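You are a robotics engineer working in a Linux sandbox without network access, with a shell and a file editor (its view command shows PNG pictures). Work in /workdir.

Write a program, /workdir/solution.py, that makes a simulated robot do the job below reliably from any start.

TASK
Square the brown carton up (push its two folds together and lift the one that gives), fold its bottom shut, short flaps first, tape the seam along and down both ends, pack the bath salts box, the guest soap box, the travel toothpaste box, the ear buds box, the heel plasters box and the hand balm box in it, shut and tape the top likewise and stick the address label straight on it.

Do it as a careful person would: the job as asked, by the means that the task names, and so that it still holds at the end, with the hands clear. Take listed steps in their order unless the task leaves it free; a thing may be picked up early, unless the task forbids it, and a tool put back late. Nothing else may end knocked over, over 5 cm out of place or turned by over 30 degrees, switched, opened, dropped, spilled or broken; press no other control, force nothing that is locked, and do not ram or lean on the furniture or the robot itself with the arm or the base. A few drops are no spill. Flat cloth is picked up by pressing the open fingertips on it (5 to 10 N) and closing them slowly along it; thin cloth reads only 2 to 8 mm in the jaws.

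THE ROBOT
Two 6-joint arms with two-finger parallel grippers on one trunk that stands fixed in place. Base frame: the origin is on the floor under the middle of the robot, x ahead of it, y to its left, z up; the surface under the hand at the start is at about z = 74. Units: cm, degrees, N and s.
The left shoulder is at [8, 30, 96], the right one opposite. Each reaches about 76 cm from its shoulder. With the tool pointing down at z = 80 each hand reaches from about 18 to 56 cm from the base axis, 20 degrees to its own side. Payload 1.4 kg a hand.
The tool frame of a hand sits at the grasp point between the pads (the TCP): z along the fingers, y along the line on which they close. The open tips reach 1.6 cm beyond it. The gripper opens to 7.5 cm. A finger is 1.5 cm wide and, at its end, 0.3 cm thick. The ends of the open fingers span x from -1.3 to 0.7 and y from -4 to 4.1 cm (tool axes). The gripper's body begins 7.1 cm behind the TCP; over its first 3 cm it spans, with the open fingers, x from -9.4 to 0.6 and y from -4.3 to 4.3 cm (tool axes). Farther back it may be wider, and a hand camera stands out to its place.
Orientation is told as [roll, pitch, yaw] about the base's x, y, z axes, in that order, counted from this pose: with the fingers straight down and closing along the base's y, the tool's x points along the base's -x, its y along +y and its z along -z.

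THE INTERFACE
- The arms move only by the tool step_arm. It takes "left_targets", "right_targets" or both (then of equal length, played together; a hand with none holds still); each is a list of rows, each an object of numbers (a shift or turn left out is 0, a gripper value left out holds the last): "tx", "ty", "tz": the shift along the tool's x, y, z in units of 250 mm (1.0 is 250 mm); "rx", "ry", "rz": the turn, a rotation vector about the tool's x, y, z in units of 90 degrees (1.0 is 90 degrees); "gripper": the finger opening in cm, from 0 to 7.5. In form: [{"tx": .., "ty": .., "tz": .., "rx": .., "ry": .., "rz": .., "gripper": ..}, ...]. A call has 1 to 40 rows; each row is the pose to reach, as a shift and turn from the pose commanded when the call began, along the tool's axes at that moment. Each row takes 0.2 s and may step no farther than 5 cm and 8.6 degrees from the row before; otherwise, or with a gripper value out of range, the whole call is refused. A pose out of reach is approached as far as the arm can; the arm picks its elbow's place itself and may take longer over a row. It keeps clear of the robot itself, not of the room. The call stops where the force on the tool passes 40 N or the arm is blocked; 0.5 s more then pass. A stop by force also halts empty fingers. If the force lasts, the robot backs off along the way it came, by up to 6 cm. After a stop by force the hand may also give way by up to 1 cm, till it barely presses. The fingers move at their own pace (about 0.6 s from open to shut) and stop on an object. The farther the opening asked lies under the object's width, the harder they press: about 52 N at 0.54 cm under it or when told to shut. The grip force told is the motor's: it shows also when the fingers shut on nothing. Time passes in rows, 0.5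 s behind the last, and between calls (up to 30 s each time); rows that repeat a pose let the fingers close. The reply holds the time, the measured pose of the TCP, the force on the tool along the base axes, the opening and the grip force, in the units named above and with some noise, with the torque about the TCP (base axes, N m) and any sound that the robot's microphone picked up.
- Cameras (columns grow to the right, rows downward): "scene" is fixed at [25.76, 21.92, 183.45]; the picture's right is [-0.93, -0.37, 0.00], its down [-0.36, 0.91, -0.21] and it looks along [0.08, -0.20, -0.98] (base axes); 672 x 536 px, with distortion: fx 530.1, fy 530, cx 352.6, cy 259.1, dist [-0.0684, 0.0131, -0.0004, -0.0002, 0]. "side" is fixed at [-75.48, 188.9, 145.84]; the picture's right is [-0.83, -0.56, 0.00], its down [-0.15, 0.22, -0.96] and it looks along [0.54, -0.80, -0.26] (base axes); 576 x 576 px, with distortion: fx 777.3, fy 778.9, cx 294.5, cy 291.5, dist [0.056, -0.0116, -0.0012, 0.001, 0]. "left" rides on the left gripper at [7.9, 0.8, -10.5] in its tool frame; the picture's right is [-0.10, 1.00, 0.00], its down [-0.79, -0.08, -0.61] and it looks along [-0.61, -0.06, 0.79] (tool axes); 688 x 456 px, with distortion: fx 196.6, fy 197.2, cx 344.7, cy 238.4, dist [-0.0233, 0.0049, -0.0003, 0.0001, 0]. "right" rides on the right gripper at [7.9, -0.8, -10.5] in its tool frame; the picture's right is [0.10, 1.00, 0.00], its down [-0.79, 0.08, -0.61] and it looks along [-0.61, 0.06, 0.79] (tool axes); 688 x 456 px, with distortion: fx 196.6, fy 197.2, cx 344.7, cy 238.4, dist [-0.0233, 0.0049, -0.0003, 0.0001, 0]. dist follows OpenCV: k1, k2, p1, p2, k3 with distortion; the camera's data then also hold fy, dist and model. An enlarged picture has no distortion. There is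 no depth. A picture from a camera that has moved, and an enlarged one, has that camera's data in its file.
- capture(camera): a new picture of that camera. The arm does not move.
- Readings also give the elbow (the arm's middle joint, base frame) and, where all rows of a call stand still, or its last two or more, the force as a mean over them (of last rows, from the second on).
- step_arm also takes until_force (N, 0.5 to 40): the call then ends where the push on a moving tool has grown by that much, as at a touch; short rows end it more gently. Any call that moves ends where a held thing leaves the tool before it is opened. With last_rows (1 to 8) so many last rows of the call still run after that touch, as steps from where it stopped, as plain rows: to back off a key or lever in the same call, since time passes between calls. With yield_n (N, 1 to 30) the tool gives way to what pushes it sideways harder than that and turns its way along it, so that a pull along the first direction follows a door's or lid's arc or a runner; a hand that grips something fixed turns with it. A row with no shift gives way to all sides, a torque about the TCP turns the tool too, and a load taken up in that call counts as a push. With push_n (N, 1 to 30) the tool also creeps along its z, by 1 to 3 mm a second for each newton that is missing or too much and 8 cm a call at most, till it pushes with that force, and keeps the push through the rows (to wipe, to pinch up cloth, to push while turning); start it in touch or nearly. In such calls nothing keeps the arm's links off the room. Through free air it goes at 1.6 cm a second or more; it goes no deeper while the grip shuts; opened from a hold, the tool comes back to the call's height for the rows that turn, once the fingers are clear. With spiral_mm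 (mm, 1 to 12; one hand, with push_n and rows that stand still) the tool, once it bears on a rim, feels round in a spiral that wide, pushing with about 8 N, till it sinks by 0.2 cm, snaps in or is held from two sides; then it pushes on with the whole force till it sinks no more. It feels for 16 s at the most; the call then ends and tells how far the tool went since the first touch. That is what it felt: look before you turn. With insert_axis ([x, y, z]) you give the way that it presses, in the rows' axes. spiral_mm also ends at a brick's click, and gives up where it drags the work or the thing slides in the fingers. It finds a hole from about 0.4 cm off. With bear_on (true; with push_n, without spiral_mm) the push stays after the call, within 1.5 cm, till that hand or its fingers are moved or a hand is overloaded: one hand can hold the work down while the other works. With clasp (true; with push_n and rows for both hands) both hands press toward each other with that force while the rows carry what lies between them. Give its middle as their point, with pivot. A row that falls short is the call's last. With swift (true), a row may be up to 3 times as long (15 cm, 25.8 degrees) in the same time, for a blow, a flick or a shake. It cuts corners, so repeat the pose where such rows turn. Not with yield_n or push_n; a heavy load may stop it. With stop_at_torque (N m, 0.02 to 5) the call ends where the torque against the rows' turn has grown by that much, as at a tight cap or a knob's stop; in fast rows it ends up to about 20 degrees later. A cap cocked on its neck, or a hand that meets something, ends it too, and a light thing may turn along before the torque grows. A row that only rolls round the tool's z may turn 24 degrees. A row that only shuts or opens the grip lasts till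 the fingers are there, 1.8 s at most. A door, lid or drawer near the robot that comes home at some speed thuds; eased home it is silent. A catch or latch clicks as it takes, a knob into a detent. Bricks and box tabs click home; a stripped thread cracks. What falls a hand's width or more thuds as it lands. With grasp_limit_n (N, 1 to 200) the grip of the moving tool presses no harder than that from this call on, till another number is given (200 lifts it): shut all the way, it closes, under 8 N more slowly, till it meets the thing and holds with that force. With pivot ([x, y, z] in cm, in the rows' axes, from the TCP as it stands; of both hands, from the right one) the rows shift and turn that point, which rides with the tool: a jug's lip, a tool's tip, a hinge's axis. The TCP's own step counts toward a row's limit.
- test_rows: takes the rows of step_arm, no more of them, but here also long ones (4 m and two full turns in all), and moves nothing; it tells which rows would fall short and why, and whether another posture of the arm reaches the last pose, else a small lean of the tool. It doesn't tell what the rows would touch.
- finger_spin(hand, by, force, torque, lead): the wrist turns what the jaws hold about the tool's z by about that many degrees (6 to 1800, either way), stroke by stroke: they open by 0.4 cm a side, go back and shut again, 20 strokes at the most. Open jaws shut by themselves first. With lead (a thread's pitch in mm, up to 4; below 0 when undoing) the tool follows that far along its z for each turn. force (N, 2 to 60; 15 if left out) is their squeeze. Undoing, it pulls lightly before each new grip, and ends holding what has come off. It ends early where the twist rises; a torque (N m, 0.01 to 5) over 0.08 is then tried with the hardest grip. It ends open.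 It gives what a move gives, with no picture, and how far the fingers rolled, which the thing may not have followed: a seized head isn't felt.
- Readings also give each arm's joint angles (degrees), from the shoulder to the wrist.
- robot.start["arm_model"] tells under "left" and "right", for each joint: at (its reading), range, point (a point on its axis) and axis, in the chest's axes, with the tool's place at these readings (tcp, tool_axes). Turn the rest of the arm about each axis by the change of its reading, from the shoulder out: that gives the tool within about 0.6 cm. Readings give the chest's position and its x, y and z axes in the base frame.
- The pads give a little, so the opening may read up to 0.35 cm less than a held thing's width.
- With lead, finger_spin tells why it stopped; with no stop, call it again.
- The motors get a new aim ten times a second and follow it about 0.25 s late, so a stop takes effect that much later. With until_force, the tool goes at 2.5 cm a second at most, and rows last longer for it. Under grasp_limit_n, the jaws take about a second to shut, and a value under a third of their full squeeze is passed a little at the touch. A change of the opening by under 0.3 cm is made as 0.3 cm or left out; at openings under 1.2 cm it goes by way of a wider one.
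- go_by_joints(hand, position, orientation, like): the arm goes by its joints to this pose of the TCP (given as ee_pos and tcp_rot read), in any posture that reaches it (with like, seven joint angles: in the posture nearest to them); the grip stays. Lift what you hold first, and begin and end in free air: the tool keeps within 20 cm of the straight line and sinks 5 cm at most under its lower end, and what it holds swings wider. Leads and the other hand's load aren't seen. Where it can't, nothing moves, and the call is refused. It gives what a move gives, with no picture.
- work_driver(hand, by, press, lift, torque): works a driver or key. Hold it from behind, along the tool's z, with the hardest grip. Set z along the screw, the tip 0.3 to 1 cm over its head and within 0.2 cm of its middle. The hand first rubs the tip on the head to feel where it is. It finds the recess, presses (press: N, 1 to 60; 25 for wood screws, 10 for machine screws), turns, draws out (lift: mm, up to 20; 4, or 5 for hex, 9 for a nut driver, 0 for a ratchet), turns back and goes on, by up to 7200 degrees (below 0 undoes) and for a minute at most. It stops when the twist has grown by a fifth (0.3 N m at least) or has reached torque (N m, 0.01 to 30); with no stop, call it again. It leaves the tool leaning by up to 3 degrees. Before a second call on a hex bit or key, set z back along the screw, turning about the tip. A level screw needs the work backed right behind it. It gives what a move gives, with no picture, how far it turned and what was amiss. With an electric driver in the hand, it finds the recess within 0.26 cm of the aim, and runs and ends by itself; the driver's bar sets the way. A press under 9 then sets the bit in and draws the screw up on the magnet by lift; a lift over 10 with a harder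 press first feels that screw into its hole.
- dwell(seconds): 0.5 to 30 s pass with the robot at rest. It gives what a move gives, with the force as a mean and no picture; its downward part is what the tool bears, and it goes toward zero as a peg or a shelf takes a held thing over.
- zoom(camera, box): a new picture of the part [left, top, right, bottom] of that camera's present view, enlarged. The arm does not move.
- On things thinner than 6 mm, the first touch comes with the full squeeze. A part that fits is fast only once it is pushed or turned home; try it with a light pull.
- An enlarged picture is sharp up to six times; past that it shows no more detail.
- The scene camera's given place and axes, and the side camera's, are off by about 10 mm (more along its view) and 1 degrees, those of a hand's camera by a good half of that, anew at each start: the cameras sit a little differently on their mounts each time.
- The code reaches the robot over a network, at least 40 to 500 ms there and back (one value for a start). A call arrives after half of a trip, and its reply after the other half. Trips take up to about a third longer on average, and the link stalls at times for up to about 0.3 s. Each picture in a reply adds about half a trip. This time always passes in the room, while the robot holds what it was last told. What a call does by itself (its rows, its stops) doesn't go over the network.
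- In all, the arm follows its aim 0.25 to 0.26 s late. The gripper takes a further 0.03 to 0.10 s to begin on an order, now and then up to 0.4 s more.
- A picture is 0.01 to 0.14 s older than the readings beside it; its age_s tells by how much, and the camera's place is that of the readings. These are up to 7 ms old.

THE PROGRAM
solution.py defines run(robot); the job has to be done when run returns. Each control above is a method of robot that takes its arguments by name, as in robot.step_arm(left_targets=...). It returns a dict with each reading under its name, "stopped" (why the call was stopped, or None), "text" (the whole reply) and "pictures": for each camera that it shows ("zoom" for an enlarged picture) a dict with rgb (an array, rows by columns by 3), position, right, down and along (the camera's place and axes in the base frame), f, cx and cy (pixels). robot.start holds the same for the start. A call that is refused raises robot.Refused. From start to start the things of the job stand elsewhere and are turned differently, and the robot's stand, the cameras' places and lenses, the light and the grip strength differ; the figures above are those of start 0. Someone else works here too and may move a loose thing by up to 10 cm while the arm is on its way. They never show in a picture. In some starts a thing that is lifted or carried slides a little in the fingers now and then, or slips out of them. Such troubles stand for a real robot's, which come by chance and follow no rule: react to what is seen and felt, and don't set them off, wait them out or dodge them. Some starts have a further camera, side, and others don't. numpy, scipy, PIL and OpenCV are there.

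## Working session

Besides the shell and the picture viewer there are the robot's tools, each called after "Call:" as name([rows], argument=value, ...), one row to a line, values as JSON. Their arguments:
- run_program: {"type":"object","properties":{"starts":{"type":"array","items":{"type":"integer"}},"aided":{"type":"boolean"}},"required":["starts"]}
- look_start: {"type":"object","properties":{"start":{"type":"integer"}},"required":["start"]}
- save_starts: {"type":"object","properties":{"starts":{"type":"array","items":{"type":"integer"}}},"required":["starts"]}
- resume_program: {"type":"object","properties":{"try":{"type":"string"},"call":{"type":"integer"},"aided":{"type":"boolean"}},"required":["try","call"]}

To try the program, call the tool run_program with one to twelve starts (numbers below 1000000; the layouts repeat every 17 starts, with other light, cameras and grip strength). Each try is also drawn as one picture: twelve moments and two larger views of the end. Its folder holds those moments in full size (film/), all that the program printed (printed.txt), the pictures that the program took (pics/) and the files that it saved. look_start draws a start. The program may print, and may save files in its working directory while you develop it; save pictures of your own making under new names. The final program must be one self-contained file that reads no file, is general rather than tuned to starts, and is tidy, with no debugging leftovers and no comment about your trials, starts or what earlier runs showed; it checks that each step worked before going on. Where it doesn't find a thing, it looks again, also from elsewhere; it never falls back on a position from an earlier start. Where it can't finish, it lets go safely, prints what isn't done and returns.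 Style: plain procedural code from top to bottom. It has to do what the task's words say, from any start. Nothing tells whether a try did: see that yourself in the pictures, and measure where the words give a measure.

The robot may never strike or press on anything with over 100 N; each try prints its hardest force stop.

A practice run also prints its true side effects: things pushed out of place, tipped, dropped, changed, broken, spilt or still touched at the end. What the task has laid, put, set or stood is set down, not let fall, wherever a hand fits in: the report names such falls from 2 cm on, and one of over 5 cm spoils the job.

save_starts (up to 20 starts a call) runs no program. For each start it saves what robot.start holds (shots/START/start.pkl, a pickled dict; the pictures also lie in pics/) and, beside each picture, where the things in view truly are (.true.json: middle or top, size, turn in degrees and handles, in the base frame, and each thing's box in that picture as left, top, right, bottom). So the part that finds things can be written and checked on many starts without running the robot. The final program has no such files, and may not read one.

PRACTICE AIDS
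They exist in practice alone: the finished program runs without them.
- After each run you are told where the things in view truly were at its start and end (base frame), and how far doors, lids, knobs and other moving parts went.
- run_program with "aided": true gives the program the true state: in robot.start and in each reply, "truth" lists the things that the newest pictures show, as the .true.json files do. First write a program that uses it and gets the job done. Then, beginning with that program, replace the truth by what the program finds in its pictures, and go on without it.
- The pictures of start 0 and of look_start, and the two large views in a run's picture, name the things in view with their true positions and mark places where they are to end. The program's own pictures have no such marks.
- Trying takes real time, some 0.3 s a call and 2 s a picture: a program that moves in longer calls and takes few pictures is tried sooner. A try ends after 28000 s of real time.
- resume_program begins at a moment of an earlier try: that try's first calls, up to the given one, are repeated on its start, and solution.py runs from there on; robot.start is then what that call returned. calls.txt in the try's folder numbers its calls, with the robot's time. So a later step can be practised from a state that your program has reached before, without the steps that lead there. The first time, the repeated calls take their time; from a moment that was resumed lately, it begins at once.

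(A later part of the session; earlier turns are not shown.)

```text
truly, at the start (base frame, cm): brown carton middle [50.0, -4.4, 74.2], turned -92.0 degrees; bath salts box middle [39.8, 28.4, 76.0], turned 125.0 degrees; brown carton inside top [45.6, -4.2, 81.8], turned -92.0 degrees; guest soap box middle [41.3, 15.3, 75.5], turned 130.0 degrees; travel toothpaste box middle [68.9, 14.8, 75.4], turned 177.0 degrees; ear buds box middle [71.3, -19.7, 75.9], turned 28.0 degrees; heel plasters box middle [56.3, 19.3, 75.2], turned -32.0 degrees; hand balm box middle [47.2, -37.6, 76.0], turned 87.0 degrees; address label middle [67.0, 29.2, 81.5], turned -86.0 degrees; brown carton back bottom flap middle [40.6, -19.0, 75.1], turned to 0.0 degrees (shut 90.0, open 0.0); brown carton right bottom flap middle [40.9, -22.6, 74.4], turned to -0.0 degrees (shut 90.0, open 0.0); brown carton front bottom flap middle [41.2, -4.1, 74.2], turned to 0.0 degrees (shut 90.0, open 0.0); brown carton left bottom flap middle [41.7, -0.6, 74.8], turned to 0.0 degrees (shut 90.0, open 0.0); brown carton back wall middle [49.5, -19.4, 75.1], turned to 178.0 degrees (shut 90.0, open 0.0); brown carton right wall middle [49.4, -22.9, 74.4], turned to 2.0 degrees (shut 90.0, open 0.0); brown carton left wall middle [50.2, -0.9, 74.8], turned to 2.0 degrees (shut 90.0, open 0.0)
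truly, at the end (base frame, cm): brown carton middle [52.3, 0.2, 79.2], turned -33.0 degrees; bath salts box middle [48.8, -2.9, 76.6], turned -33.0 degrees; brown carton inside top [48.1, -6.2, 74.8], turned -33.0 degrees; guest soap box middle [52.1, -12.0, 76.2], turned 146.0 degrees; travel toothpaste box middle [42.5, -6.4, 76.1], turned -42.0 degrees; ear buds box middle [49.2, -4.4, 80.4], turned 51.0 degrees; heel plasters box middle [56.2, -6.7, 75.9], turned -35.0 degrees; hand balm box middle [45.2, -10.2, 79.6], turned -31.0 degrees; address label middle [50.2, -2.9, 84.5], turned -123.0 degrees; brown carton back wall middle [44.3, -12.9, 79.2], turned to 92.0 degrees (shut 90.0, open 0.0); brown carton back top flap middle [46.4, -9.7, 84.3], turned to 90.3 degrees (shut 90.0, open 0.0); red tape gun middle [51.8, -50.0, 76.9], turned -5.0 degrees; brown carton right top flap middle [54.4, -10.5, 83.9], turned to 90.0 degrees (shut 90.0, open 0.0); brown carton right wall middle [57.6, -12.5, 79.2], turned to 88.0 degrees (shut 90.0, open 0.0); brown carton left top flap middle [42.2, -2.2, 83.9], turned to 90.0 degrees (shut 90.0, open 0.0); brown carton back bottom flap middle [46.4, -9.7, 74.2], turned to 90.0 degrees (shut 90.0, open 0.0)
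truly, parts that move: brown carton back bottom flap turns from 90 (shut) to 0 (open) degrees: 0 at the start, -11 to 90.4 on the way, 90 at the end; brown carton right bottom flap turns from 90 (shut) to 0 (open) degrees: -0 at the start, -0.1 to 148.3 on the way, 89.7 at the end; brown carton front bottom flap turns from 90 (shut) to 0 (open) degrees: 0 at the start, -0.8 to 90.4 on the way, 90 at the end; brown carton left bottom flap turns from 90 (shut) to 0 (open) degrees: 0 at the start, 0 to 150.9 on the way, 89.7 at the end; brown carton back wall turns from 90 (shut) to 0 (open) degrees: 178 at the start, 45.2 to 178 on the way, 92 at the end; brown carton right wall turns from 90 (shut) to 0 (open) degrees: 2 at the start, 2 to 134.8 on the way, 88 at the end; brown carton left wall turns from 90 (shut) to 0 (open) degrees: 2 at the start, 2 to 134.8 on the way, 88 at the end; brown carton left top flap turns from 90 (shut) to 0 (open) degrees: 0 at the start, -0.1 to 131.1 on the way, 90 at the end
Trouble: the guest soap box has moved
Trouble: the carton stays flat
The parcel is packed, taped and labelled.

start 211: the program ran to its end; ended at 2584 s after 949 calls; force stops 0; side effects: none; picture: runs/129_start211/film.png
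truly, at the start (base frame, cm): brown carton middle [38.1, 9.2, 74.2], turned -78.0 degrees; bath salts box middle [40.6, 51.7, 76.0], turned -42.0 degrees; brown carton inside top [33.7, 8.3, 81.8], turned -78.0 degrees; guest soap box middle [27.6, 51.5, 75.5], turned -87.0 degrees; travel toothpaste box middle [55.1, 23.8, 75.4], turned -69.0 degrees; ear buds box middle [63.3, -14.5, 75.9], turned 100.0 degrees; heel plasters box middle [32.1, 32.9, 75.2], turned 76.0 degrees; hand balm box middle [45.9, -24.6, 76.0], turned 106.0 degrees; address label middle [55.3, 41.4, 81.5], turned -101.0 degrees; brown carton back bottom flap middle [32.5, -7.3, 75.1], turned to 0.0 degrees (shut 90.0, open 0.0); brown carton right bottom flap middle [33.6, -10.6, 74.4], turned to -0.0 degrees (shut 90.0, open 0.0); brown carton front bottom flap middle [29.4, 7.4, 74.2], turned to 0.0 degrees (shut 90.0, open 0.0); brown carton back wall middle [41.2, -5.4, 75.1], turned to 178.0 degrees (shut 90.0, open 0.0); brown carton left bottom flap middle [29.0, 10.9, 74.8], turned to 0.0 degrees (shut 90.0, open 0.0); brown carton right wall middle [41.9, -8.9, 74.4], turned to 2.0 degrees (shut 90.0, open 0.0); brown carton left wall middle [37.4, 12.7, 74.8], turned to 2.0 degrees (shut 90.0, open 0.0)
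truly, at the end (base frame, cm): brown carton middle [52.5, -1.7, 79.2], turned -28.0 degrees; bath salts box middle [49.2, -5.0, 76.6], turned 149.0 degrees; brown carton inside top [48.9, -8.4, 74.8], turned -28.0 degrees; guest soap box middle [53.7, -13.8, 76.2], turned 145.0 degrees; travel toothpaste box middle [43.4, -9.6, 76.1], turned 153.0 degrees; ear buds box middle [49.9, -5.8, 80.4], turned 60.0 degrees; heel plasters box middle [57.0, -8.4, 75.9], turned -31.0 degrees; hand balm box middle [46.4, -12.2, 79.6], turned -27.0 degrees; address label middle [50.9, -5.1, 84.5], turned -118.0 degrees; red tape gun middle [47.0, -38.5, 76.9], turned -6.0 degrees; brown carton back wall middle [45.7, -15.5, 79.2], turned to 92.0 degrees (shut 90.0, open 0.0); brown carton back top flap middle [47.5, -12.1, 84.3], turned to 90.3 degrees (shut 90.0, open 0.0); label feeder middle [57.8, 40.9, 77.7], turned -101.0 degrees; brown carton right top flap middle [55.6, -12.1, 83.9], turned to 90.0 degrees (shut 90.0, open 0.0); brown carton left top flap middle [42.7, -5.0, 83.9], turned to 90.0 degrees (shut 90.0, open 0.0); brown carton back bottom flap middle [47.5, -12.1, 74.2], turned to 90.0 degrees (shut 90.0, open 0.0)
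truly, parts that move: brown carton back bottom flap turns from 90 (shut) to 0 (open) degrees: 0 at the start, -11.7 to 90.3 on the way, 90 at the end; brown carton right bottom flap turns from 90 (shut) to 0 (open) degrees: -0 at the start, -0.2 to 149.4 on the way, 89.7 at the end; brown carton front bottom flap turns from 90 (shut) to 0 (open) degrees: 0 at the start, -0.6 to 90.3 on the way, 90 at the end; brown carton back wall turns from 90 (shut) to 0 (open) degrees: 178 at the start, 45 to 178 on the way, 92 at the end; brown carton left bottom flap turns from 90 (shut) to 0 (open) degrees: 0 at the start, 0 to 148.6 on the way, 89.7 at the end; brown carton right wall turns from 90 (shut) to 0 (open) degrees: 2 at the start, 2 to 135 on the way, 88 at the end; brown carton left wall turns from 90 (shut) to 0 (open) degrees: 2 at the start, 2 to 135 on the way, 88 at the end; brown carton left top flap turns from 90 (shut) to 0 (open) degrees: 0 at the start, 0 to 131.1 on the way, 90 at the end
Trouble: the ear buds box has moved
The parcel is packed, taped and labelled.

start 212: the program ran to its end; ended at 1825 s after 787 calls; force stops 0; side effects: parcel plasters broken; picture: runs/129_start212/film.png
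truly, at the start (base frame, cm): brown carton middle [49.9, -10.3, 74.2], turned -87.0 degrees; bath salts box middle [37.7, 11.4, 76.0], turned 80.0 degrees; brown carton inside top [45.4, -10.5, 81.8], turned -87.0 degrees; guest soap box middle [50.4, 34.3, 75.5], turned -117.0 degrees; travel toothpaste box middle [64.3, 13.2, 75.4], turned 22.0 degrees; ear buds box middle [68.9, -38.0, 75.9], turned 48.0 degrees; heel plasters box middle [69.1, -12.6, 75.2], turned -173.0 degrees; hand balm box middle [50.2, -40.0, 76.0], turned 30.0 degrees; address label middle [62.8, 25.8, 81.5], turned -65.0 degrees; brown carton front bottom flap middle [41.0, -10.8, 74.2], turned to 0.0 degrees (shut 90.0, open 0.0); brown carton left bottom flap middle [41.2, -7.2, 74.8], turned to 0.0 degrees (shut 90.0, open 0.0); brown carton back bottom flap middle [41.8, -25.7, 75.1], turned to 0.0 degrees (shut 90.0, open 0.0); brown carton right bottom flap middle [42.4, -29.2, 74.4], turned to -0.0 degrees (shut 90.0, open 0.0); brown carton left wall middle [49.7, -6.8, 74.8], turned to 2.0 degrees (shut 90.0, open 0.0); brown carton back wall middle [50.7, -25.3, 75.1], turned to 178.0 degrees (shut 90.0, open 0.0); brown carton left top flap middle [58.2, -6.3, 74.8], turned to 0.0 degrees (shut 90.0, open 0.0)
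truly, at the end (base frame, cm): brown carton middle [49.6, -11.2, 79.2], turned -64.0 degrees; bath salts box middle [42.9, 47.3, 76.0], turned -154.0 degrees; brown carton inside top [42.7, -14.5, 74.8], turned -64.0 degrees; guest soap box middle [38.8, 5.8, 75.5], turned -177.0 degrees; travel toothpaste box middle [40.5, -10.7, 76.2], turned 116.0 degrees; ear buds box middle [68.9, -38.0, 75.9], turned 48.0 degrees; heel plasters box middle [49.1, -19.3, 75.9], turned 117.0 degrees; hand balm box middle [55.4, -59.5, 76.0], turned -31.0 degrees; address label middle [62.8, 25.8, 81.5], turned -65.0 degrees; brown carton right top flap middle [47.7, -24.8, 87.8], turned to -0.0 degrees (shut 90.0, open 0.0); brown carton back top flap middle [36.1, -18.4, 88.2], turned to 0.2 degrees (shut 90.0, open 0.0); brown carton right wall middle [47.7, -24.9, 79.3], turned to 87.4 degrees (shut 90.0, open 0.0); brown carton back wall middle [36.1, -18.4, 79.3], turned to 92.6 degrees (shut 90.0, open 0.0); brown carton right bottom flap middle [45.9, -21.5, 74.6], turned to 89.9 degrees (shut 90.0, open 0.0); brown carton front top flap middle [49.6, -11.2, 88.1], turned to 1.4 degrees (shut 90.0, open 0.0); brown carton back bottom flap middle [39.5, -16.8, 74.2], turned to 90.2 degrees (shut 90.0, open 0.0)
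truly, parts that move: brown carton front bottom flap turns from 90 (shut) to 0 (open) degrees: 0 at the start, -0.8 to 90.3 on the way, 89.8 at the end; brown carton left bottom flap turns from 90 (shut) to 0 (open) degrees: 0 at the start, -0.2 to 144.3 on the way, 89.9 at the end; brown carton back bottom flap turns from 90 (shut) to 0 (open) degrees: 0 at the start, -12 to 90.4 on the way, 90.2 at the end; brown carton right bottom flap turns from 90 (shut) to 0 (open) degrees: -0 at the start, -0.1 to 151.3 on the way, 89.9 at the end; brown carton left wall turns from 90 (shut) to 0 (open) degrees: 2 at the start, 2 to 133.9 on the way, 87.4 at the end; brown carton back wall turns from 90 (shut) to 0 (open) degrees: 178 at the start, 46.1 to 178 on the way, 92.6 at the end; brown carton left top flap turns from 90 (shut) to 0 (open) degrees: 0 at the start, 0 to 29.8 on the way, 9 at the end; brown carton front top flap turns from 90 (shut) to 0 (open) degrees: 0 at the start, -0.5 to 1.9 on the way, 1.4 at the end
Trouble: the bath salts box has moved
Trouble: the fingers missed the flap
Trouble: the fingers missed the flap
Trouble: a move was stopped
Trouble: the guest soap box has slid in the fingers
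Trouble: the guest soap box has slid in the fingers
Trouble: the guest soap box has slid in the fingers
Trouble: the guest soap box has slid in the fingers
Not done: pack the guest soap box; pack the bath salts box; pack the hand balm box; pack the ear buds box; fold the short top flaps; fold the long top flaps; tape the top; stick the label on; put the tape gun back

start 213: the program ran to its end; ended at 1456 s after 666 calls; force stops 0; side effects: parcel buds broken; picture: runs/129_start213/film.png
truly, at the start (base frame, cm): brown carton middle [40.7, -9.2, 74.2], turned -97.0 degrees; bath salts box middle [35.6, 24.6, 76.0], turned 100.0 degrees; brown carton inside top [36.3, -8.6, 81.8], turned -97.0 degrees; guest soap box middle [64.8, 3.6, 75.5], turned -128.0 degrees; travel toothpaste box middle [42.5, 38.5, 75.4], turned 46.0 degrees; ear buds box middle [59.1, -33.4, 75.9], turned -145.0 degrees; heel plasters box middle [36.3, 8.7, 75.2], turned 22.0 degrees; hand balm box middle [32.0, -40.3, 76.0], turned -104.0 degrees; address label middle [58.5, 24.9, 81.5], turned -98.0 degrees; brown carton back wall middle [38.8, -24.1, 75.1], turned to 178.0 degrees (shut 90.0, open 0.0); brown carton back bottom flap middle [30.0, -22.9, 75.1], turned to 0.0 degrees (shut 90.0, open 0.0); brown carton front bottom flap middle [31.9, -8.0, 74.2], turned to 0.0 degrees (shut 90.0, open 0.0); brown carton right bottom flap middle [29.9, -26.4, 74.4], turned to -0.0 degrees (shut 90.0, open 0.0); brown carton left wall middle [41.2, -5.7, 74.8], turned to 2.0 degrees (shut 90.0, open 0.0); brown carton left bottom flap middle [32.8, -4.6, 74.8], turned to 0.0 degrees (shut 90.0, open 0.0); brown carton back top flap middle [47.6, -25.2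, 75.1], turned to 0.0 degrees (shut 90.0, open 0.0)
truly, at the end (base frame, cm): brown carton middle [49.8, -18.3, 86.6], turned -14.0 degrees; bath salts box middle [35.6, 24.6, 76.0], turned 100.0 degrees; brown carton inside top [51.6, -10.9, 91.1], turned -14.0 degrees; guest soap box middle [67.9, -56.1, 75.5], turned 162.0 degrees; travel toothpaste box middle [42.5, 38.5, 75.4], turned 46.0 degrees; ear buds box middle [67.4, -36.2, 75.9], turned 174.0 degrees; heel plasters box middle [44.3, 52.0, 75.2], turned 30.0 degrees; hand balm box middle [63.2, -43.7, 76.0], turned -14.0 degrees; address label middle [58.5, 24.9, 81.5], turned -98.0 degrees; brown carton front bottom flap middle [50.7, -14.6, 91.7], turned to 90.1 degrees (shut 90.0, open 0.0); brown carton left bottom flap middle [44.8, -9.3, 91.2], turned to 92.2 degrees (shut 90.0, open 0.0); brown carton left wall middle [41.1, -8.2, 86.6], turned to 87.4 degrees (shut 90.0, open 0.0); brown carton front top flap middle [49.8, -18.3, 77.8], turned to 0.4 degrees (shut 90.0, open 0.0); brown carton right bottom flap middle [59.1, -12.6, 91.3], turned to 90.4 degrees (shut 90.0, open 0.0); brown carton back bottom flap middle [53.2, -7.3, 91.7], turned to 90.3 degrees (shut 90.0, open 0.0); brown carton left top flap middle [41.2, -8.2, 78.2], turned to 0.9 degrees (shut 90.0, open 0.0)
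truly, parts that move: brown carton back wall turns from 90 (shut) to 0 (open) degrees: 178 at the start, 45.8 to 178 on the way, 92.6 at the end; brown carton back bottom flap turns from 90 (shut) to 0 (open) degrees: 0 at the start, -11.3 to 90.3 on the way, 90.3 at the end; brown carton front bottom flap turns from 90 (shut) to 0 (open) degrees: 0 at the start, -1.2 to 90.4 on the way, 90.1 at the end; brown carton right bottom flap turns from 90 (shut) to 0 (open) degrees: -0 at the start, -0 to 149 on the way, 90.4 at the end; brown carton left wall turns from 90 (shut) to 0 (open) degrees: 2 at the start, 2 to 134.2 on the way, 87.4 at the end; brown carton left bottom flap turns from 90 (shut) to 0 (open) degrees: 0 at the start, -0.6 to 151.9 on the way, 92.2 at the end; brown carton back top flap turns from 90 (shut) to 0 (open) degrees: 0 at the start, -0.2 to 1 on the way, 0.1 at the end; brown carton left top flap turns from 90 (shut) to 0 (open) degrees: 0 at the start, 0 to 2.7 on the way, 0.9 at the end
Trouble: the tape does not cover the seam
Trouble: a place is out of reach
Trouble: a place is out of reach
Trouble: a place is out of reach
Trouble: a place is out of reach
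Not done: tape the bottom; turn the carton over; pack the heel plasters box; pack the travel toothpaste box; pack the guest soap box; pack the bath salts box; pack the hand balm box; pack the ear buds box; fold the short top flaps; fold the long top flaps; tape the top; stick the label on; put the tape gun back
Trouble: the gun is not back

start 214: the program ran to its end; ended at 1202 s after 611 calls; force stops 0; side effects: none; picture: runs/129_start214/film.png
truly, at the start (base frame, cm): brown carton middle [30.2, -1.0, 74.2], turned -58.0 degrees; bath salts box middle [20.2, 40.5, 76.0], turned -99.0 degrees; brown carton inside top [26.4, -3.4, 81.8], turned -58.0 degrees; guest soap box middle [32.1, 34.9, 75.5], turned 103.0 degrees; travel toothpaste box middle [48.5, 16.3, 75.4], turned -30.0 degrees; ear buds box middle [52.0, 3.3, 75.9], turned 9.0 degrees; heel plasters box middle [22.9, 21.3, 75.2], turned -113.0 degrees; hand balm box middle [52.2, -30.2, 76.0], turned -179.0 degrees; address label middle [45.9, 34.7, 81.5], turned -82.0 degrees; brown carton left wall middle [28.3, 2.0, 74.8], turned to 2.0 degrees (shut 90.0, open 0.0); brown carton left bottom flap middle [21.1, -2.6, 74.8], turned to 0.0 degrees (shut 90.0, open 0.0); brown carton front bottom flap middle [22.7, -5.7, 74.2], turned to 0.0 degrees (shut 90.0, open 0.0); brown carton left top flap middle [35.5, 6.5, 74.8], turned to 0.0 degrees (shut 90.0, open 0.0); label feeder middle [48.5, 35.1, 77.7], turned -82.0 degrees; brown carton front top flap middle [37.7, 3.8, 74.2], turned to 0.0 degrees (shut 90.0, open 0.0); brown carton back wall middle [38.2, -13.6, 75.1], turned to 178.0 degrees (shut 90.0, open 0.0)
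truly, at the end (base frame, cm): brown carton middle [35.8, -10.3, 86.6], turned 11.0 degrees; bath salts box middle [20.2, 40.5, 76.0], turned -99.0 degrees; brown carton inside top [34.4, -2.7, 91.1], turned 11.0 degrees; guest soap box middle [32.1, 34.9, 75.5], turned 103.0 degrees; travel toothpaste box middle [49.9, 23.1, 75.4], turned -33.0 degrees; ear buds box middle [62.5, 27.7, 75.9], turned -2.0 degrees; heel plasters box middle [22.9, 21.3, 75.2], turned -113.0 degrees; hand balm box middle [55.2, -39.8, 76.0], turned 169.0 degrees; address label middle [45.9, 34.7, 81.5], turned -82.0 degrees; red tape gun middle [38.8, -45.2, 76.9], turned 12.0 degrees; label feeder middle [48.5, 35.1, 77.7], turned -82.0 degrees; brown carton front bottom flap middle [35.3, -7.6, 94.4], turned to 45.6 degrees (shut 90.0, open 0.0); brown carton back wall middle [33.4, 4.9, 86.6], turned to 91.7 degrees (shut 90.0, open 0.0); brown carton back bottom flap middle [33.8, 2.7, 94.8], turned to 35.2 degrees (shut 90.0, open 0.0); brown carton front top flap middle [35.8, -10.2, 77.8], turned to 1.3 degrees (shut 90.0, open 0.0); brown carton left bottom flap middle [27.4, -4.2, 91.5], turned to 88.1 degrees (shut 90.0, open 0.0)
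truly, parts that move: brown carton left wall turns from 90 (shut) to 0 (open) degrees: 2 at the start, 2 to 135 on the way, 88.3 at the end; brown carton left bottom flap turns from 90 (shut) to 0 (open) degrees: 0 at the start, -0.3 to 144 on the way, 88.1 at the end; brown carton front bottom flap turns from 90 (shut) to 0 (open) degrees: 0 at the start, -1.5 to 90.3 on the way, 45.6 at the end; brown carton left top flap turns from 90 (shut) to 0 (open) degrees: 0 at the start, 0 to 2.4 on the way, 1 at the end; brown carton front top flap turns from 90 (shut) to 0 (open) degrees: 0 at the start, -0.4 to 1.8 on the way, 1.3 at the end; brown carton back wall turns from 90 (shut) to 0 (open) degrees: 178 at the start, 45 to 178 on the way, 91.7 at the end; brown carton back bottom flap turns from 90 (shut) to 0 (open) degrees: 0 at the start, -13 to 66.2 on the way, 35.2 at the end; brown carton back top flap turns from 90 (shut) to 0 (open) degrees: 0 at the start, 0 to 3.4 on the way, 0.9 at the end
Trouble: the travel toothpaste box has moved
Trouble: the tape does not cover the seam
Trouble: a place is out of reach
Trouble: a place is out of reach
Trouble: a place is out of reach
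Trouble: a place is out of reach
Not done: tape the bottom; turn the carton over; pack the heel plasters box; pack the travel toothpaste box; pack the guest soap box; pack the bath salts box; pack the hand balm box; pack the ear buds box; fold the short top flaps; fold the long top flaps; tape the top; stick the label on; put the tape gun back

start 215: the program ran to its end; ended at 2400 s after 1068 calls; force stops 0; side effects: none; picture: runs/129_start215/film.png
truly, at the start (base frame, cm): brown carton middle [35.5, 11.6, 74.2], turned -84.0 degrees; bath salts box middle [33.5, 51.9, 76.0], turned 146.0 degrees; brown carton inside top [31.0, 11.1, 81.8], turned -84.0 degrees; guest soap box middle [32.4, 29.2, 75.5], turned 80.0 degrees; travel toothpaste box middle [34.2, 39.9, 75.4], turned 15.0 degrees; ear buds box middle [57.7, 4.2, 75.9], turned -167.0 degrees; heel plasters box middle [56.2, 21.4, 75.2], turned 22.0 degrees; hand balm box middle [26.8, -19.7, 76.0], turned 92.0 degrees; address label middle [50.1, 34.9, 81.5], turned -89.0 degrees; brown carton back bottom flap middle [28.3, -4.3, 75.1], turned to 0.0 degrees (shut 90.0, open 0.0); brown carton back wall middle [37.2, -3.3, 75.1], turned to 178.0 degrees (shut 90.0, open 0.0); brown carton front bottom flap middle [26.6, 10.6, 74.2], turned to 0.0 degrees (shut 90.0, open 0.0); brown carton left bottom flap middle [26.6, 14.1, 74.8], turned to 0.0 degrees (shut 90.0, open 0.0); brown carton back top flap middle [46.0, -2.3, 75.1], turned to 0.0 degrees (shut 90.0, open 0.0); brown carton left wall middle [35.1, 15.1, 74.8], turned to 2.0 degrees (shut 90.0, open 0.0); brown carton front top flap middle [44.3, 12.6, 74.2], turned to 0.0 degrees (shut 90.0, open 0.0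)
truly, at the end (base frame, cm): brown carton middle [52.3, -1.5, 79.2], turned -28.0 degrees; bath salts box middle [49.4, -5.3, 76.6], turned -26.0 degrees; brown carton inside top [48.7, -8.3, 74.8], turned -28.0 degrees; guest soap box middle [53.2, -13.5, 76.2], turned -28.0 degrees; travel toothpaste box middle [43.2, -9.5, 76.1], turned 153.0 degrees; ear buds box middle [49.6, -6.5, 80.4], turned -121.0 degrees; heel plasters box middle [57.1, -8.3, 75.9], turned -27.0 degrees; hand balm box middle [46.4, -12.1, 79.6], turned 151.0 degrees; address label middle [50.5, -5.1, 84.6], turned -117.0 degrees; red tape gun middle [44.4, -36.1, 76.9], turned 20.0 degrees; label feeder middle [52.7, 34.9, 77.7], turned -89.0 degrees; brown carton back wall middle [45.6, -15.4, 79.2], turned to 92.5 degrees (shut 90.0, open 0.0); brown carton back top flap middle [47.4, -12.0, 84.3], turned to 90.3 degrees (shut 90.0, open 0.0); brown carton right top flap middle [55.4, -12.1, 83.9], turned to 90.0 degrees (shut 90.0, open 0.0); brown carton left top flap middle [42.6, -4.9, 83.9], turned to 90.0 degrees (shut 90.0, open 0.0); brown carton back bottom flap middle [47.4, -12.0, 74.2], turned to 90.0 degrees (shut 90.0, open 0.0)
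truly, parts that move: brown carton back bottom flap turns from 90 (shut) to 0 (open) degrees: 0 at the start, -12 to 90.4 on the way, 90 at the end; brown carton back wall turns from 90 (shut) to 0 (open) degrees: 178 at the start, 47.5 to 178 on the way, 92.5 at the end; brown carton front bottom flap turns from 90 (shut) to 0 (open) degrees: 0 at the start, -0.8 to 90.4 on the way, 90 at the end; brown carton left bottom flap turns from 90 (shut) to 0 (open) degrees: 0 at the start, 0 to 150.9 on the way, 89.7 at the end; brown carton back top flap turns from 90 (shut) to 0 (open) degrees: 0 at the start, -4.5 to 90.3 on the way, 90.3 at the end; brown carton left wall turns from 90 (shut) to 0 (open) degrees: 2 at the start, 2 to 132.5 on the way, 87.5 at the end; brown carton front top flap turns from 90 (shut) to 0 (open) degrees: 0 at the start, -1.9 to 90.3 on the way, 90.3 at the end; brown carton left top flap turns from 90 (shut) to 0 (open) degrees: 0 at the start, 0 to 145.8 on the way, 90 at the end
Trouble: the ear buds box has moved
The parcel is packed, taped and labelled.
```

View /workdir/runs/129_start213/film.png

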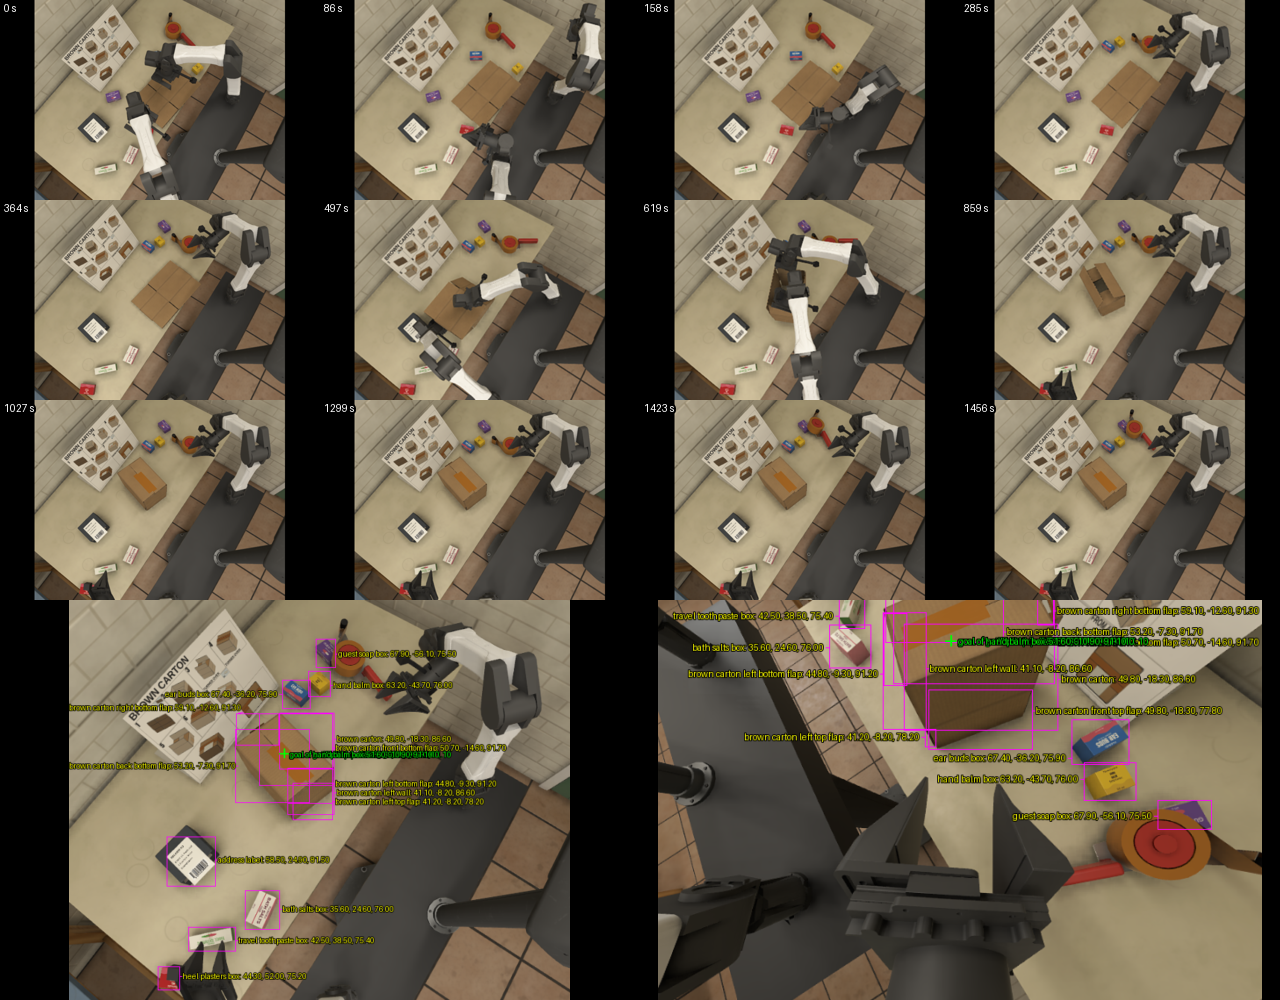

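```bash
cd /workdir && ls runs/129_start213 && ls runs/129_start213/pics | wc -l && head -5 runs/129_start213/calls.txt && cat src/pack.py
```

```text
calls.txt
film
film.png
pics
printed.txt
solution.py
436
1 2.2 s step_arm
2 7.7 s step_arm
3 13.9 s step_arm
4 14.0 s capture
5 19.4 s step_arm


# ---------------------------------------------------------------- moving and packing the boxes

# Each box's slot, in the order of packing: x, y, the box that lies under it, its turn and the height of its release.
# Tall boxes stay near the middle, clear of the short flaps as these swing in.
SLOTS = {"heel plasters box": (7.0, 3.5, None, 0, 1.2), "travel toothpaste box": (-4.8, -3.1, None, 0, 0.6),
         "guest soap box": (6.5, -2.3, None, 0, 1.1), "bath salts box": (-1.1, 3.5, None, 0, 1.2),
         "hand balm box": (-0.2, -4.3, "travel toothpaste box", 0, 0.6), "ear buds box": (-0.5, 2.9, "bath salts box", 90, 1.2)}
FLOOR, BOX_SQUEEZE = -4.5, 25


def box_size(name):
    return np.array(BOX_SIZES[name])


def box_block(name, pose):
    return block(pose[0], box_size(name) / 2, pose[1])


def box_balls(name):
    """Balls along a box's edges, in its own frame."""
    half = box_size(name) / 2 - 0.3
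    steps = vec(*grid(np.linspace(-1, 1, 7), (-1, 0, 1), (-1, 1)))
    return np.array([(*(step * half), 0.3) for step in steps if (abs(step) == 1).sum() > 1])


def box_grips(name):
    """Ways to hold a box from above, in its own frame: anywhere along it, leaning, and across either side that fits."""
    length, width, height = box_size(name)
    place, lean, yaw = grid(np.linspace(-1, 1, 7), range(-72, 73, 6), range(0, 360, 180 if length > 6 else 90))
    R = aim(yaw, lean)
    tip = toward(yaw) * (place * (np.where(yaw % 180, width, length) / 2 - 1.5))[:, None] + (height / 2 - 1.4) * Z
    return tip - R @ TIP, R


def grip_width(name, grip):
    return abs(grip[1][..., 1]) @ box_size(name)


def swayed(pose, grips, yaws, tilts):
    """The box's poses when it is turned a little about the grip, as the jaws will set it straight, and what that costs."""
    yaw, tilt = grid(yaws, tilts)
    across = axes_of(np.cross(grips[1][:, :, 1], Z), grips[1][:, :, 1], Z)[:, None]
    R = across @ turn(Z, yaw) @ turn(X, tilt) @ transposed(across)
    pivot = point_of(grips, TIP)[:, None] * (1, 1, 0)
    return compose(pose, (pivot - apply(R, pivot), R)), abs(yaw) / 45 + abs(tilt) / 25


def best_of_each(poses, scores):
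    chosen = np.arange(len(scores)), scores.argmax(1)
    return pick(poses, chosen), scores[chosen]


def away_from(hand, place):
    return unit((place - arm_base(hand)) * (1, 1, 0))


def table_options(hand, name, pose, grips, yaws=(0,), tilts=(0,), without=()):
    """For each grip the hand's best pose at a box on the table, and its score."""
    boxes, cost = swayed(pose, grips, yaws, tilts)
    poses = compose(boxes, (grips[0][:, None], grips[1][:, None]))
    local = hand_balls(7.5)
    margins = np.minimum.reduce([margin(hand, poses, local, room(name, *without)[1:]), slack(hand, shifted(poses, 4 * Z)) / 6 + 0.5,
                                 slack(hand, shifted(poses, away_from(hand, pose[0]))) / 6 + 0.5])
    fine = margins > -1
    balls = moved(local, pick(poses, fine))
    margins[fine] = np.minimum.reduce([margins[fine], 0.8 + clearance(balls, [TABLE_TOP]),
                                       1.0 + 2 * clearance(balls, [box_block(name, pose)])])
    # Where the jaws meet the box askew, both have to land well short of its ends.
    seen = compose(invert(pose), poses)
    skew = np.minimum(abs(seen[1][..., :2, 1]).min(-1), 0.7)
    lengthwise = abs(np.cross(grips[1][:, :, 1], Z))
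    to_end = (lengthwise * (box_size(name) / 2 - abs(point_of(grips, TIP)))).sum(-1)[:, None]
    short = 1.4 + grip_width(name, grips)[:, None] / 2 * skew / np.sqrt(1 - skew ** 2) - to_end
    return best_of_each(poses, np.minimum(margins, 1.5) - cost - 4 * np.maximum(short, 0))


def deck():
    """The open carton's frame for packing: at its floor, x to the robot's right."""
    along = -seam_direction()
    return S.pose["carton"][0] + FLOOR * Z, axes_of(along, np.cross(Z, along), Z)


def slot_pose(name):
    x, y, under, yaw, _ = SLOTS[name]
    z = box_size(under)[2] if under else 0.0
    return compose(deck(), (vec(x, y, z + box_size(name)[2] / 2), turn(Z, yaw)))


def shaft(*without):
    """The room's blocks, with the open carton's walls made thick outward and as high as its flaps."""
    rim = HIGH + FLAP - FLOOR
    walls = [block(side * (inner + 1.2) + rim / 2 * Z, (LONG + WIDE - inner + 1) * (1 - abs(side) - Z) + 1.2 * abs(side) + rim / 2 * Z)
             for axis, inner in ((X, LONG - WALL), (Y, WIDE - WALL)) for side in (axis, -axis)]
    return room("walls", *without) + blocks_at(deck(), walls)


def slot_options(name, grips):
    """For each grip the right hand's best pose to let go of a box in its slot, and its score."""
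    boxes, cost = swayed(shifted(slot_pose(name), SLOTS[name][-1] * Z), grips, (0,), range(-24, 25, 3))
    poses = compose(boxes, (grips[0][:, None], grips[1][:, None]))
    margins = np.minimum(margin("right", poses, hand_balls(grip_width(name, grips).max() + 0.7), shaft(name)),
                         slack("right", shifted(poses, 5 * Z)) / 6 + 0.5)
    off_centre = norm(point_of(grips, TIP)[:, None, :2])
    return best_of_each(poses, np.minimum(margins, 1.5) - 0.2 * cost - 0.3 * np.maximum(off_centre - 1.6, 0) - 0.04 * off_centre)


def take_box(hand, name, pose, grip):
    fingers(**{hand: 7.5})
    go(hand, shifted(pose, 4 * Z))
    pose = compose(seen_from(hand, name), pose)
    S.awkward.add(name)
    move(**{hand: [shifted(pose, 3 * Z), pose]}, step=1.0, hold=1)
    require(norm(falls_short(hand)) < 1.5, f"the hand does not get at the {name}")
    fingers(7, **{hand: 0}, grasp_limit_n=BOX_SQUEEZE)
    dbg('gap', gap(hand), grip_width(name, grip), falls_short(hand))
    require(-0.9 < gap(hand) - grip_width(name, grip) < 1.2, f"the fingers missed the {name}")
    S.awkward.discard(name)
    take_up(hand, name, grip, box_balls(name))
    S.taken_at = pose
    lift(4 * Z, hand, step=1.0)


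def ease_of_taking(name, pose, *without):
    return max(table_options(hand, name, pose, box_grips(name), (0, -24, 24), (0, -12, 12), without)[1].max() for hand in HANDS)


def plan_pulls(name):
    """Ways to swing a box round by hooking the fingers over a side near one end: their worth, the ease of taking it
    then, the hand, its poses and the box's last pose."""
    start, (length, width, height), plans = S.pose[name], box_size(name), []
    lever, obstacles = length / 2 - 1.7, room(name, *CARTON_PARTS * int(S.shear < 55))[1:]
    lean, skew, roll = grid(range(0, 61, 6), range(-30, 31, 15), range(0, 360, 30))
    for hand, end, side in itertools.product(HANDS, (1, -1), (1, -1)):
        R = aim(90 * side + skew, lean, roll)
        hooks = vec(end * lever, side * (width / 2 + 0.5), height / 2) - R[:, :, 2] / R[:, 2:, 2] - R @ TIP, R
        poses = compose(start, hooks)
        first = np.minimum.reduce([margin(hand, poses, hand_balls(0), room(name)),
                                   slack(hand, shifted(poses, away_from(hand, start[0]))) / 6 + 0.5,
                                   1 + 5 * clearance(moved(hand_balls(0, -2.0), poses), [box_block(name, start)])])
        for swing in (25, 40, 55) if first.max() > 0.2 else ():
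            pivot, turns = -end * (length ** 2 + width ** 2) / 14 / lever * X, turn(Z, -end * side * np.linspace(0, swing, 4))
            boxes = compose(start, (pivot - turns @ pivot, turns))
            target = pick(boxes, -1)
            margins = np.minimum(first, margin(hand, compose(target, hooks), hand_balls(0), room(name)))
            scores = 2 * np.minimum(margins, 1.2) - abs(skew) / 60 - lean / 100
            if margins.max() > 0.2 and clearance(moved(box_balls(name), target), obstacles) > 0.5:
                ease = ease_of_taking(name, target)
                plans.append((scores.max() + 2 * ease - swing / 150, ease, hand, compose(boxes, pick(hooks, scores.argmax())), target))
    return plans


def pull_round(name, hand, poses, target):
    dbg('pull', name, hand, desc(hand, pick(poses, 0)), desc(hand, pick(poses, -1)), target[0], heading_of(target[1][:, 0]))
    fingers(**{hand: 0})
    go(hand, shifted(pick(poses, 0), 4 * Z))
    path = list(zip(*compose(seen_from(hand, name), poses)))
    move(**{hand: [shifted(path[0], 3 * Z), *path, shifted(path[-1], 4 * Z)]}, step=0.7, swing=4.0)
    note(name, target)
    stand_by(hand)
    track()
    relocate(name)
    S.awkward.discard(name)


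def make_takeable(name):
    relocate(name)
    for _ in range(3):
        ease = -9.0 if name in S.awkward else ease_of_taking(name, S.pose[name])
        plans = [plan for plan in plan_pulls(name) if plan[1] > ease + 0.3] if ease < 0.6 else []
        if not plans:
            return
        pull_round(name, *max(plans, key=lambda plan: plan[0])[2:])


def plan_shifts(name, targets):
    """Ways to take a box to one of some places on the table: their worth and least score, the hand, grip, poses and target."""
    grips, plans = box_grips(name), []
    for hand in HANDS:
        takes, scores = table_options(hand, name, S.pose[name], grips, (0, -12, 12, -24, 24), (0, -12, 12, -24, 24))
        best = np.argsort(0.1 * norm(grips[0][:, :2]) - scores)[:100]
        taking = scores[best] + 2 * np.minimum(scores[best], 0) - 0.1 * norm(grips[0][best, :2])
        for (target, worth), half_turn in itertools.product(targets if scores.max() > -1.5 else (), (0, 180)):
            target = target[0], target[1] @ turn(Z, half_turn)
            sets, also = table_options(hand, name, target, pick(grips, best))
            total = taking + worth + 0.3 * also + 3 * np.minimum(also, 0.5)
            k = total.argmax()
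            plans.append((total[k], min(scores[best[k]], also[k]), hand, pick(grips, best[k]), pick(takes, best[k]), pick(sets, k), target))
    return plans


def set_box_down(hand, pose, target):
    go(hand, shifted(pose, 3 * Z))
    move(**{hand: [with_tip(pose, -1.5 * Z)]}, step=0.8, hold=1)
    let_go(hand, target, 7.5)
    lift(4 * Z, hand)
    stand_by(hand)


def shift_box(name, plans):
    hand, grip, taking, setting, target = max(plans, key=lambda plan: plan[0])[2:]
    dbg('shift', name, hand, np.array(max(plans, key=lambda plan: plan[0])[:2]), desc(hand, taking), desc(hand, setting), target[0])
    take_box(hand, name, taking, grip)
    set_box_down(hand, setting, target)
    relocate(name)


def lying(name, x, y, yaw):
    return vec(x, y, TABLE + box_size(name)[2] / 2), turn(Z, yaw)


def plan_packing(name, pose, grips, releases, scores):
    """The grip and the poses with which the right hand best takes a box from a pose to its slot, and what that loses."""
    plans = []
    for half_turn in (0, 180):
        takes, also = table_options("right", name, (pose[0], pose[1] @ turn(Z, half_turn)), grips)
        total = 3 * (scores - scores.max()) + np.minimum(also - 1.0, 0) + 1.0
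        k = total.argmax()
        plans.append((total[k], pick(grips, k), pick(takes, k), pick(releases, k)))
    return max(plans, key=lambda plan: plan[0])


def slot_choices(name):
    grips = box_grips(name)
    releases, scores = slot_options(name, grips)
    best = np.argsort(-scores)[:30]
    return pick(grips, best), pick(releases, best), scores[best]


def staging_places(name, choices):
    places = [lying(name, *place) for place in zip(*grid((40, 44, 48), (3, 7, 11), range(0, 180, 20)))]
    places = [place for place in places if clearance(moved(box_balls(name), place), room(name)[1:]) > 1.5]
    return [(place, plan_packing(name, place, *choices)[0]) for place in places]


def go_down(way):
    """Lower the right hand along a way; where it is caught on a rim, come down once more beside that line."""
    move(right=way, step=1.0, swing=4.0, hold=1)
    for nudge in np.outer((1.0, -1.0), deck()[1][:, 0]):
        if falls_short("right")[2] < -1.4:
            dbg('caught', falls_short("right"))
            move(right=way[:-8:-1] + [shifted(pose, nudge) for pose in way[-7:-1]] + way[-1:], step=1.0, swing=4.0, hold=1)
    require(falls_short("right")[2] > -3.0, "the hand is caught on the carton's rim")


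def put_in_slot(name, release):
    """Lower the box that the right hand holds into its slot, also if it has slid in the fingers."""
    rim, planned = S.pose["carton"][0][2] + HIGH + FLAP, S.grip["right"]
    way_in = way_out("right", release, riding("right"), shaft(), Z, lambda pose: pose[0][2] > rim + 8)
    go("right", way_in[-1])
    look_in_hand("right")
    grip = S.grip["right"]
    if norm(grip[0] - planned[0]) > 0.7 or angle_between(grip[1], planned[1]) > 7:
        releases, scores = slot_options(name, (grip[0][None], grip[1][None]))
        dbg('slid', grip[0] - planned[0], angle_between(grip[1], planned[1]), scores[0])
        require(scores[0] > -0.9, f"the {name} has slid in the fingers")
        release = pick(releases, 0)
        way_in = way_out("right", release, riding("right"), shaft(), Z, lambda pose: pose[0][2] > rim + 8)
    go_down(way_in[::-1])
    dbg(contents(name), 'hand off', where('right')[0] - release[0])
    opening = gap("right") + 0.8
    let_go("right", slot_pose(name), opening)
    S.packed.add(name)
    dbg(contents(name))
    move(right=way_out("right", release, hand_balls(opening), shaft(name), Z, lambda pose: pose[0][2] > rim + 3)[1:], step=1.5)


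def seen_inside(name, pose, size, least):
    """Whether a box's colours cover a share of a block's top in the open carton, as far as the camera overhead can look in."""
    view = shoot("scene", surroundings("carton"))[0]
    top = point_of(pose, vec(*np.meshgrid(*2 * [np.linspace(-0.4, 0.4, 15)]), 0.5) * size)
    eye, rim = view_pose(view)[0], S.pose["carton"][0][2] + HIGH + FLAP
    at_rim = point_of(invert(S.pose["carton"]), top + (eye - top) * (rim - top[..., 2:]) / (eye[2] - top[..., 2:]))
    coloured, in_sight = colour_votes([view], top, THINGS[name].colours)[(abs(at_rim[..., :2]) < (LONG - 1, WIDE - 1)).all(-1)].sum(0)
    dbg('inside', name, 100 * coloured / (in_sight + 0.001), in_sight)
    return coloured >= least * in_sight


def pack_box(name):
    lost = name == S.on_the_way and name not in S.pose and not S.held
    if lost and seen_inside(name, deck(), vec(2 * LONG, 2 * WIDE, 8), 0.04):
        S.packed.add(name)
        print(f"The {name} has fallen into the carton.")
        return
    if name not in S.packed:
        make_takeable(name)
        choices = slot_choices(name)
        if plan_packing(name, S.pose[name], *choices)[0] < 0.5:
            plans = plan_shifts(name, staging_places(name, choices))
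            require(plans, f"no hand reaches the {name}")
            shift_box(name, plans)
        score, grip, taking, release = plan_packing(name, S.pose[name], *choices)
        dbg('pack', name, score, choices[2][0], grip[0], desc('right', taking), desc('right', release))
        take_box("right", name, taking, grip)
        S.on_the_way = name
        put_in_slot(name, release)
    look_at_flaps(SHORT_FACES, "top")
    dbg(contents())
    if not seen_inside(name, slot_pose(name), box_size(name), 0.2):
        forget(name)
        if find(name, shoot("scene")):
            S.packed.discard(name)
            raise Trouble(f"the {name} lies outside the carton")
        note(name, slot_pose(name))


def work_area():
    """Blocks over the places that the carton, the gun and the hands will need."""
    area = [block((49, -8, TABLE), (17, 19, 6)), block((48, -9, TABLE), (26, 8, 6), turn(Z, -29)),
            block(PACKING_SPOT[0], (15, 12, 6), turn(Z, PACKING_SPOT[1])), block((44, 7, TABLE), (10, 10, 6))]
    for place, heading in way_to_squaring_place(3) if S.shear < 55 else ():
        area += [block(place + 7.5 * toward(heading), half, turn(Z, heading)) for half in ((19.5, 13.2, 6), (24.5, 8, 6))]
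    return area


def stays_in_reach(name, pose):
    """Whether a hand can take a box from this pose once the carton stands open for packing."""
    carton, shut = standing(*PACKING_SPOT[0][:2], PACKING_SPOT[1], "top"), {(face, "bottom"): 90.0 for face in SHORT_FACES + LONG_FACES}
    return supposing(carton, lambda: ease_of_taking(name, pose), shut) > 0.45


def free_places(name):
    """Poses for a box beside the work, where the table is seen to be bare, and what each is worth."""
    view, found = shoot("scene")[0], []
    for x, y in zip(*grid(range(20, 70, 4), range(-60, 61, 4))):
        hand = "left" if y > 0 else "right"
        pose = lying(name, x, y, heading_of(vec(x, y, 0) - arm_base(hand)))
        balls = moved(box_balls(name), pose)
        bare = colour_votes([view], vec(*np.meshgrid(x + np.arange(-4, 5), y + np.arange(-4, 5)), TABLE), "table")[..., 0].mean()
        free = min(clearance(balls, room(name)[1:]) - 2, clearance(balls, work_area()))
        if free > 0.5 and bare > 0.7 and x > S.near_edge + 2:
            found.append((pose, min(free, 3) / 3 - norm(pose[0] - S.pose[name][0]) / 50 - abs(norm(pose[0] - arm_base(hand)) - 48) / 30))
    return sorted(found, key=lambda one: -one[1])


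def move_aside(name):
    make_takeable(name)
    places = free_places(name)
    sides = [[place for place in places if place[0][0][1] * side > 0][:6] for side in SIDE.values()]
    places = [place for place in sides[0] + sides[1] if stays_in_reach(name, place[0])]
    plans = [plan for plan in plan_shifts(name, places) if plan[1] > -0.5]
    dbg('aside', name, len(places), len(plans))
    if plans:
        shift_box(name, plans)


def in_the_way(name):
    """Whether a box lies in the way of the work, or would get out of reach behind it."""
    return clearance(moved(box_balls(name), S.pose[name]), work_area()) < 0 or not stays_in_reach(name, S.pose[name])
```

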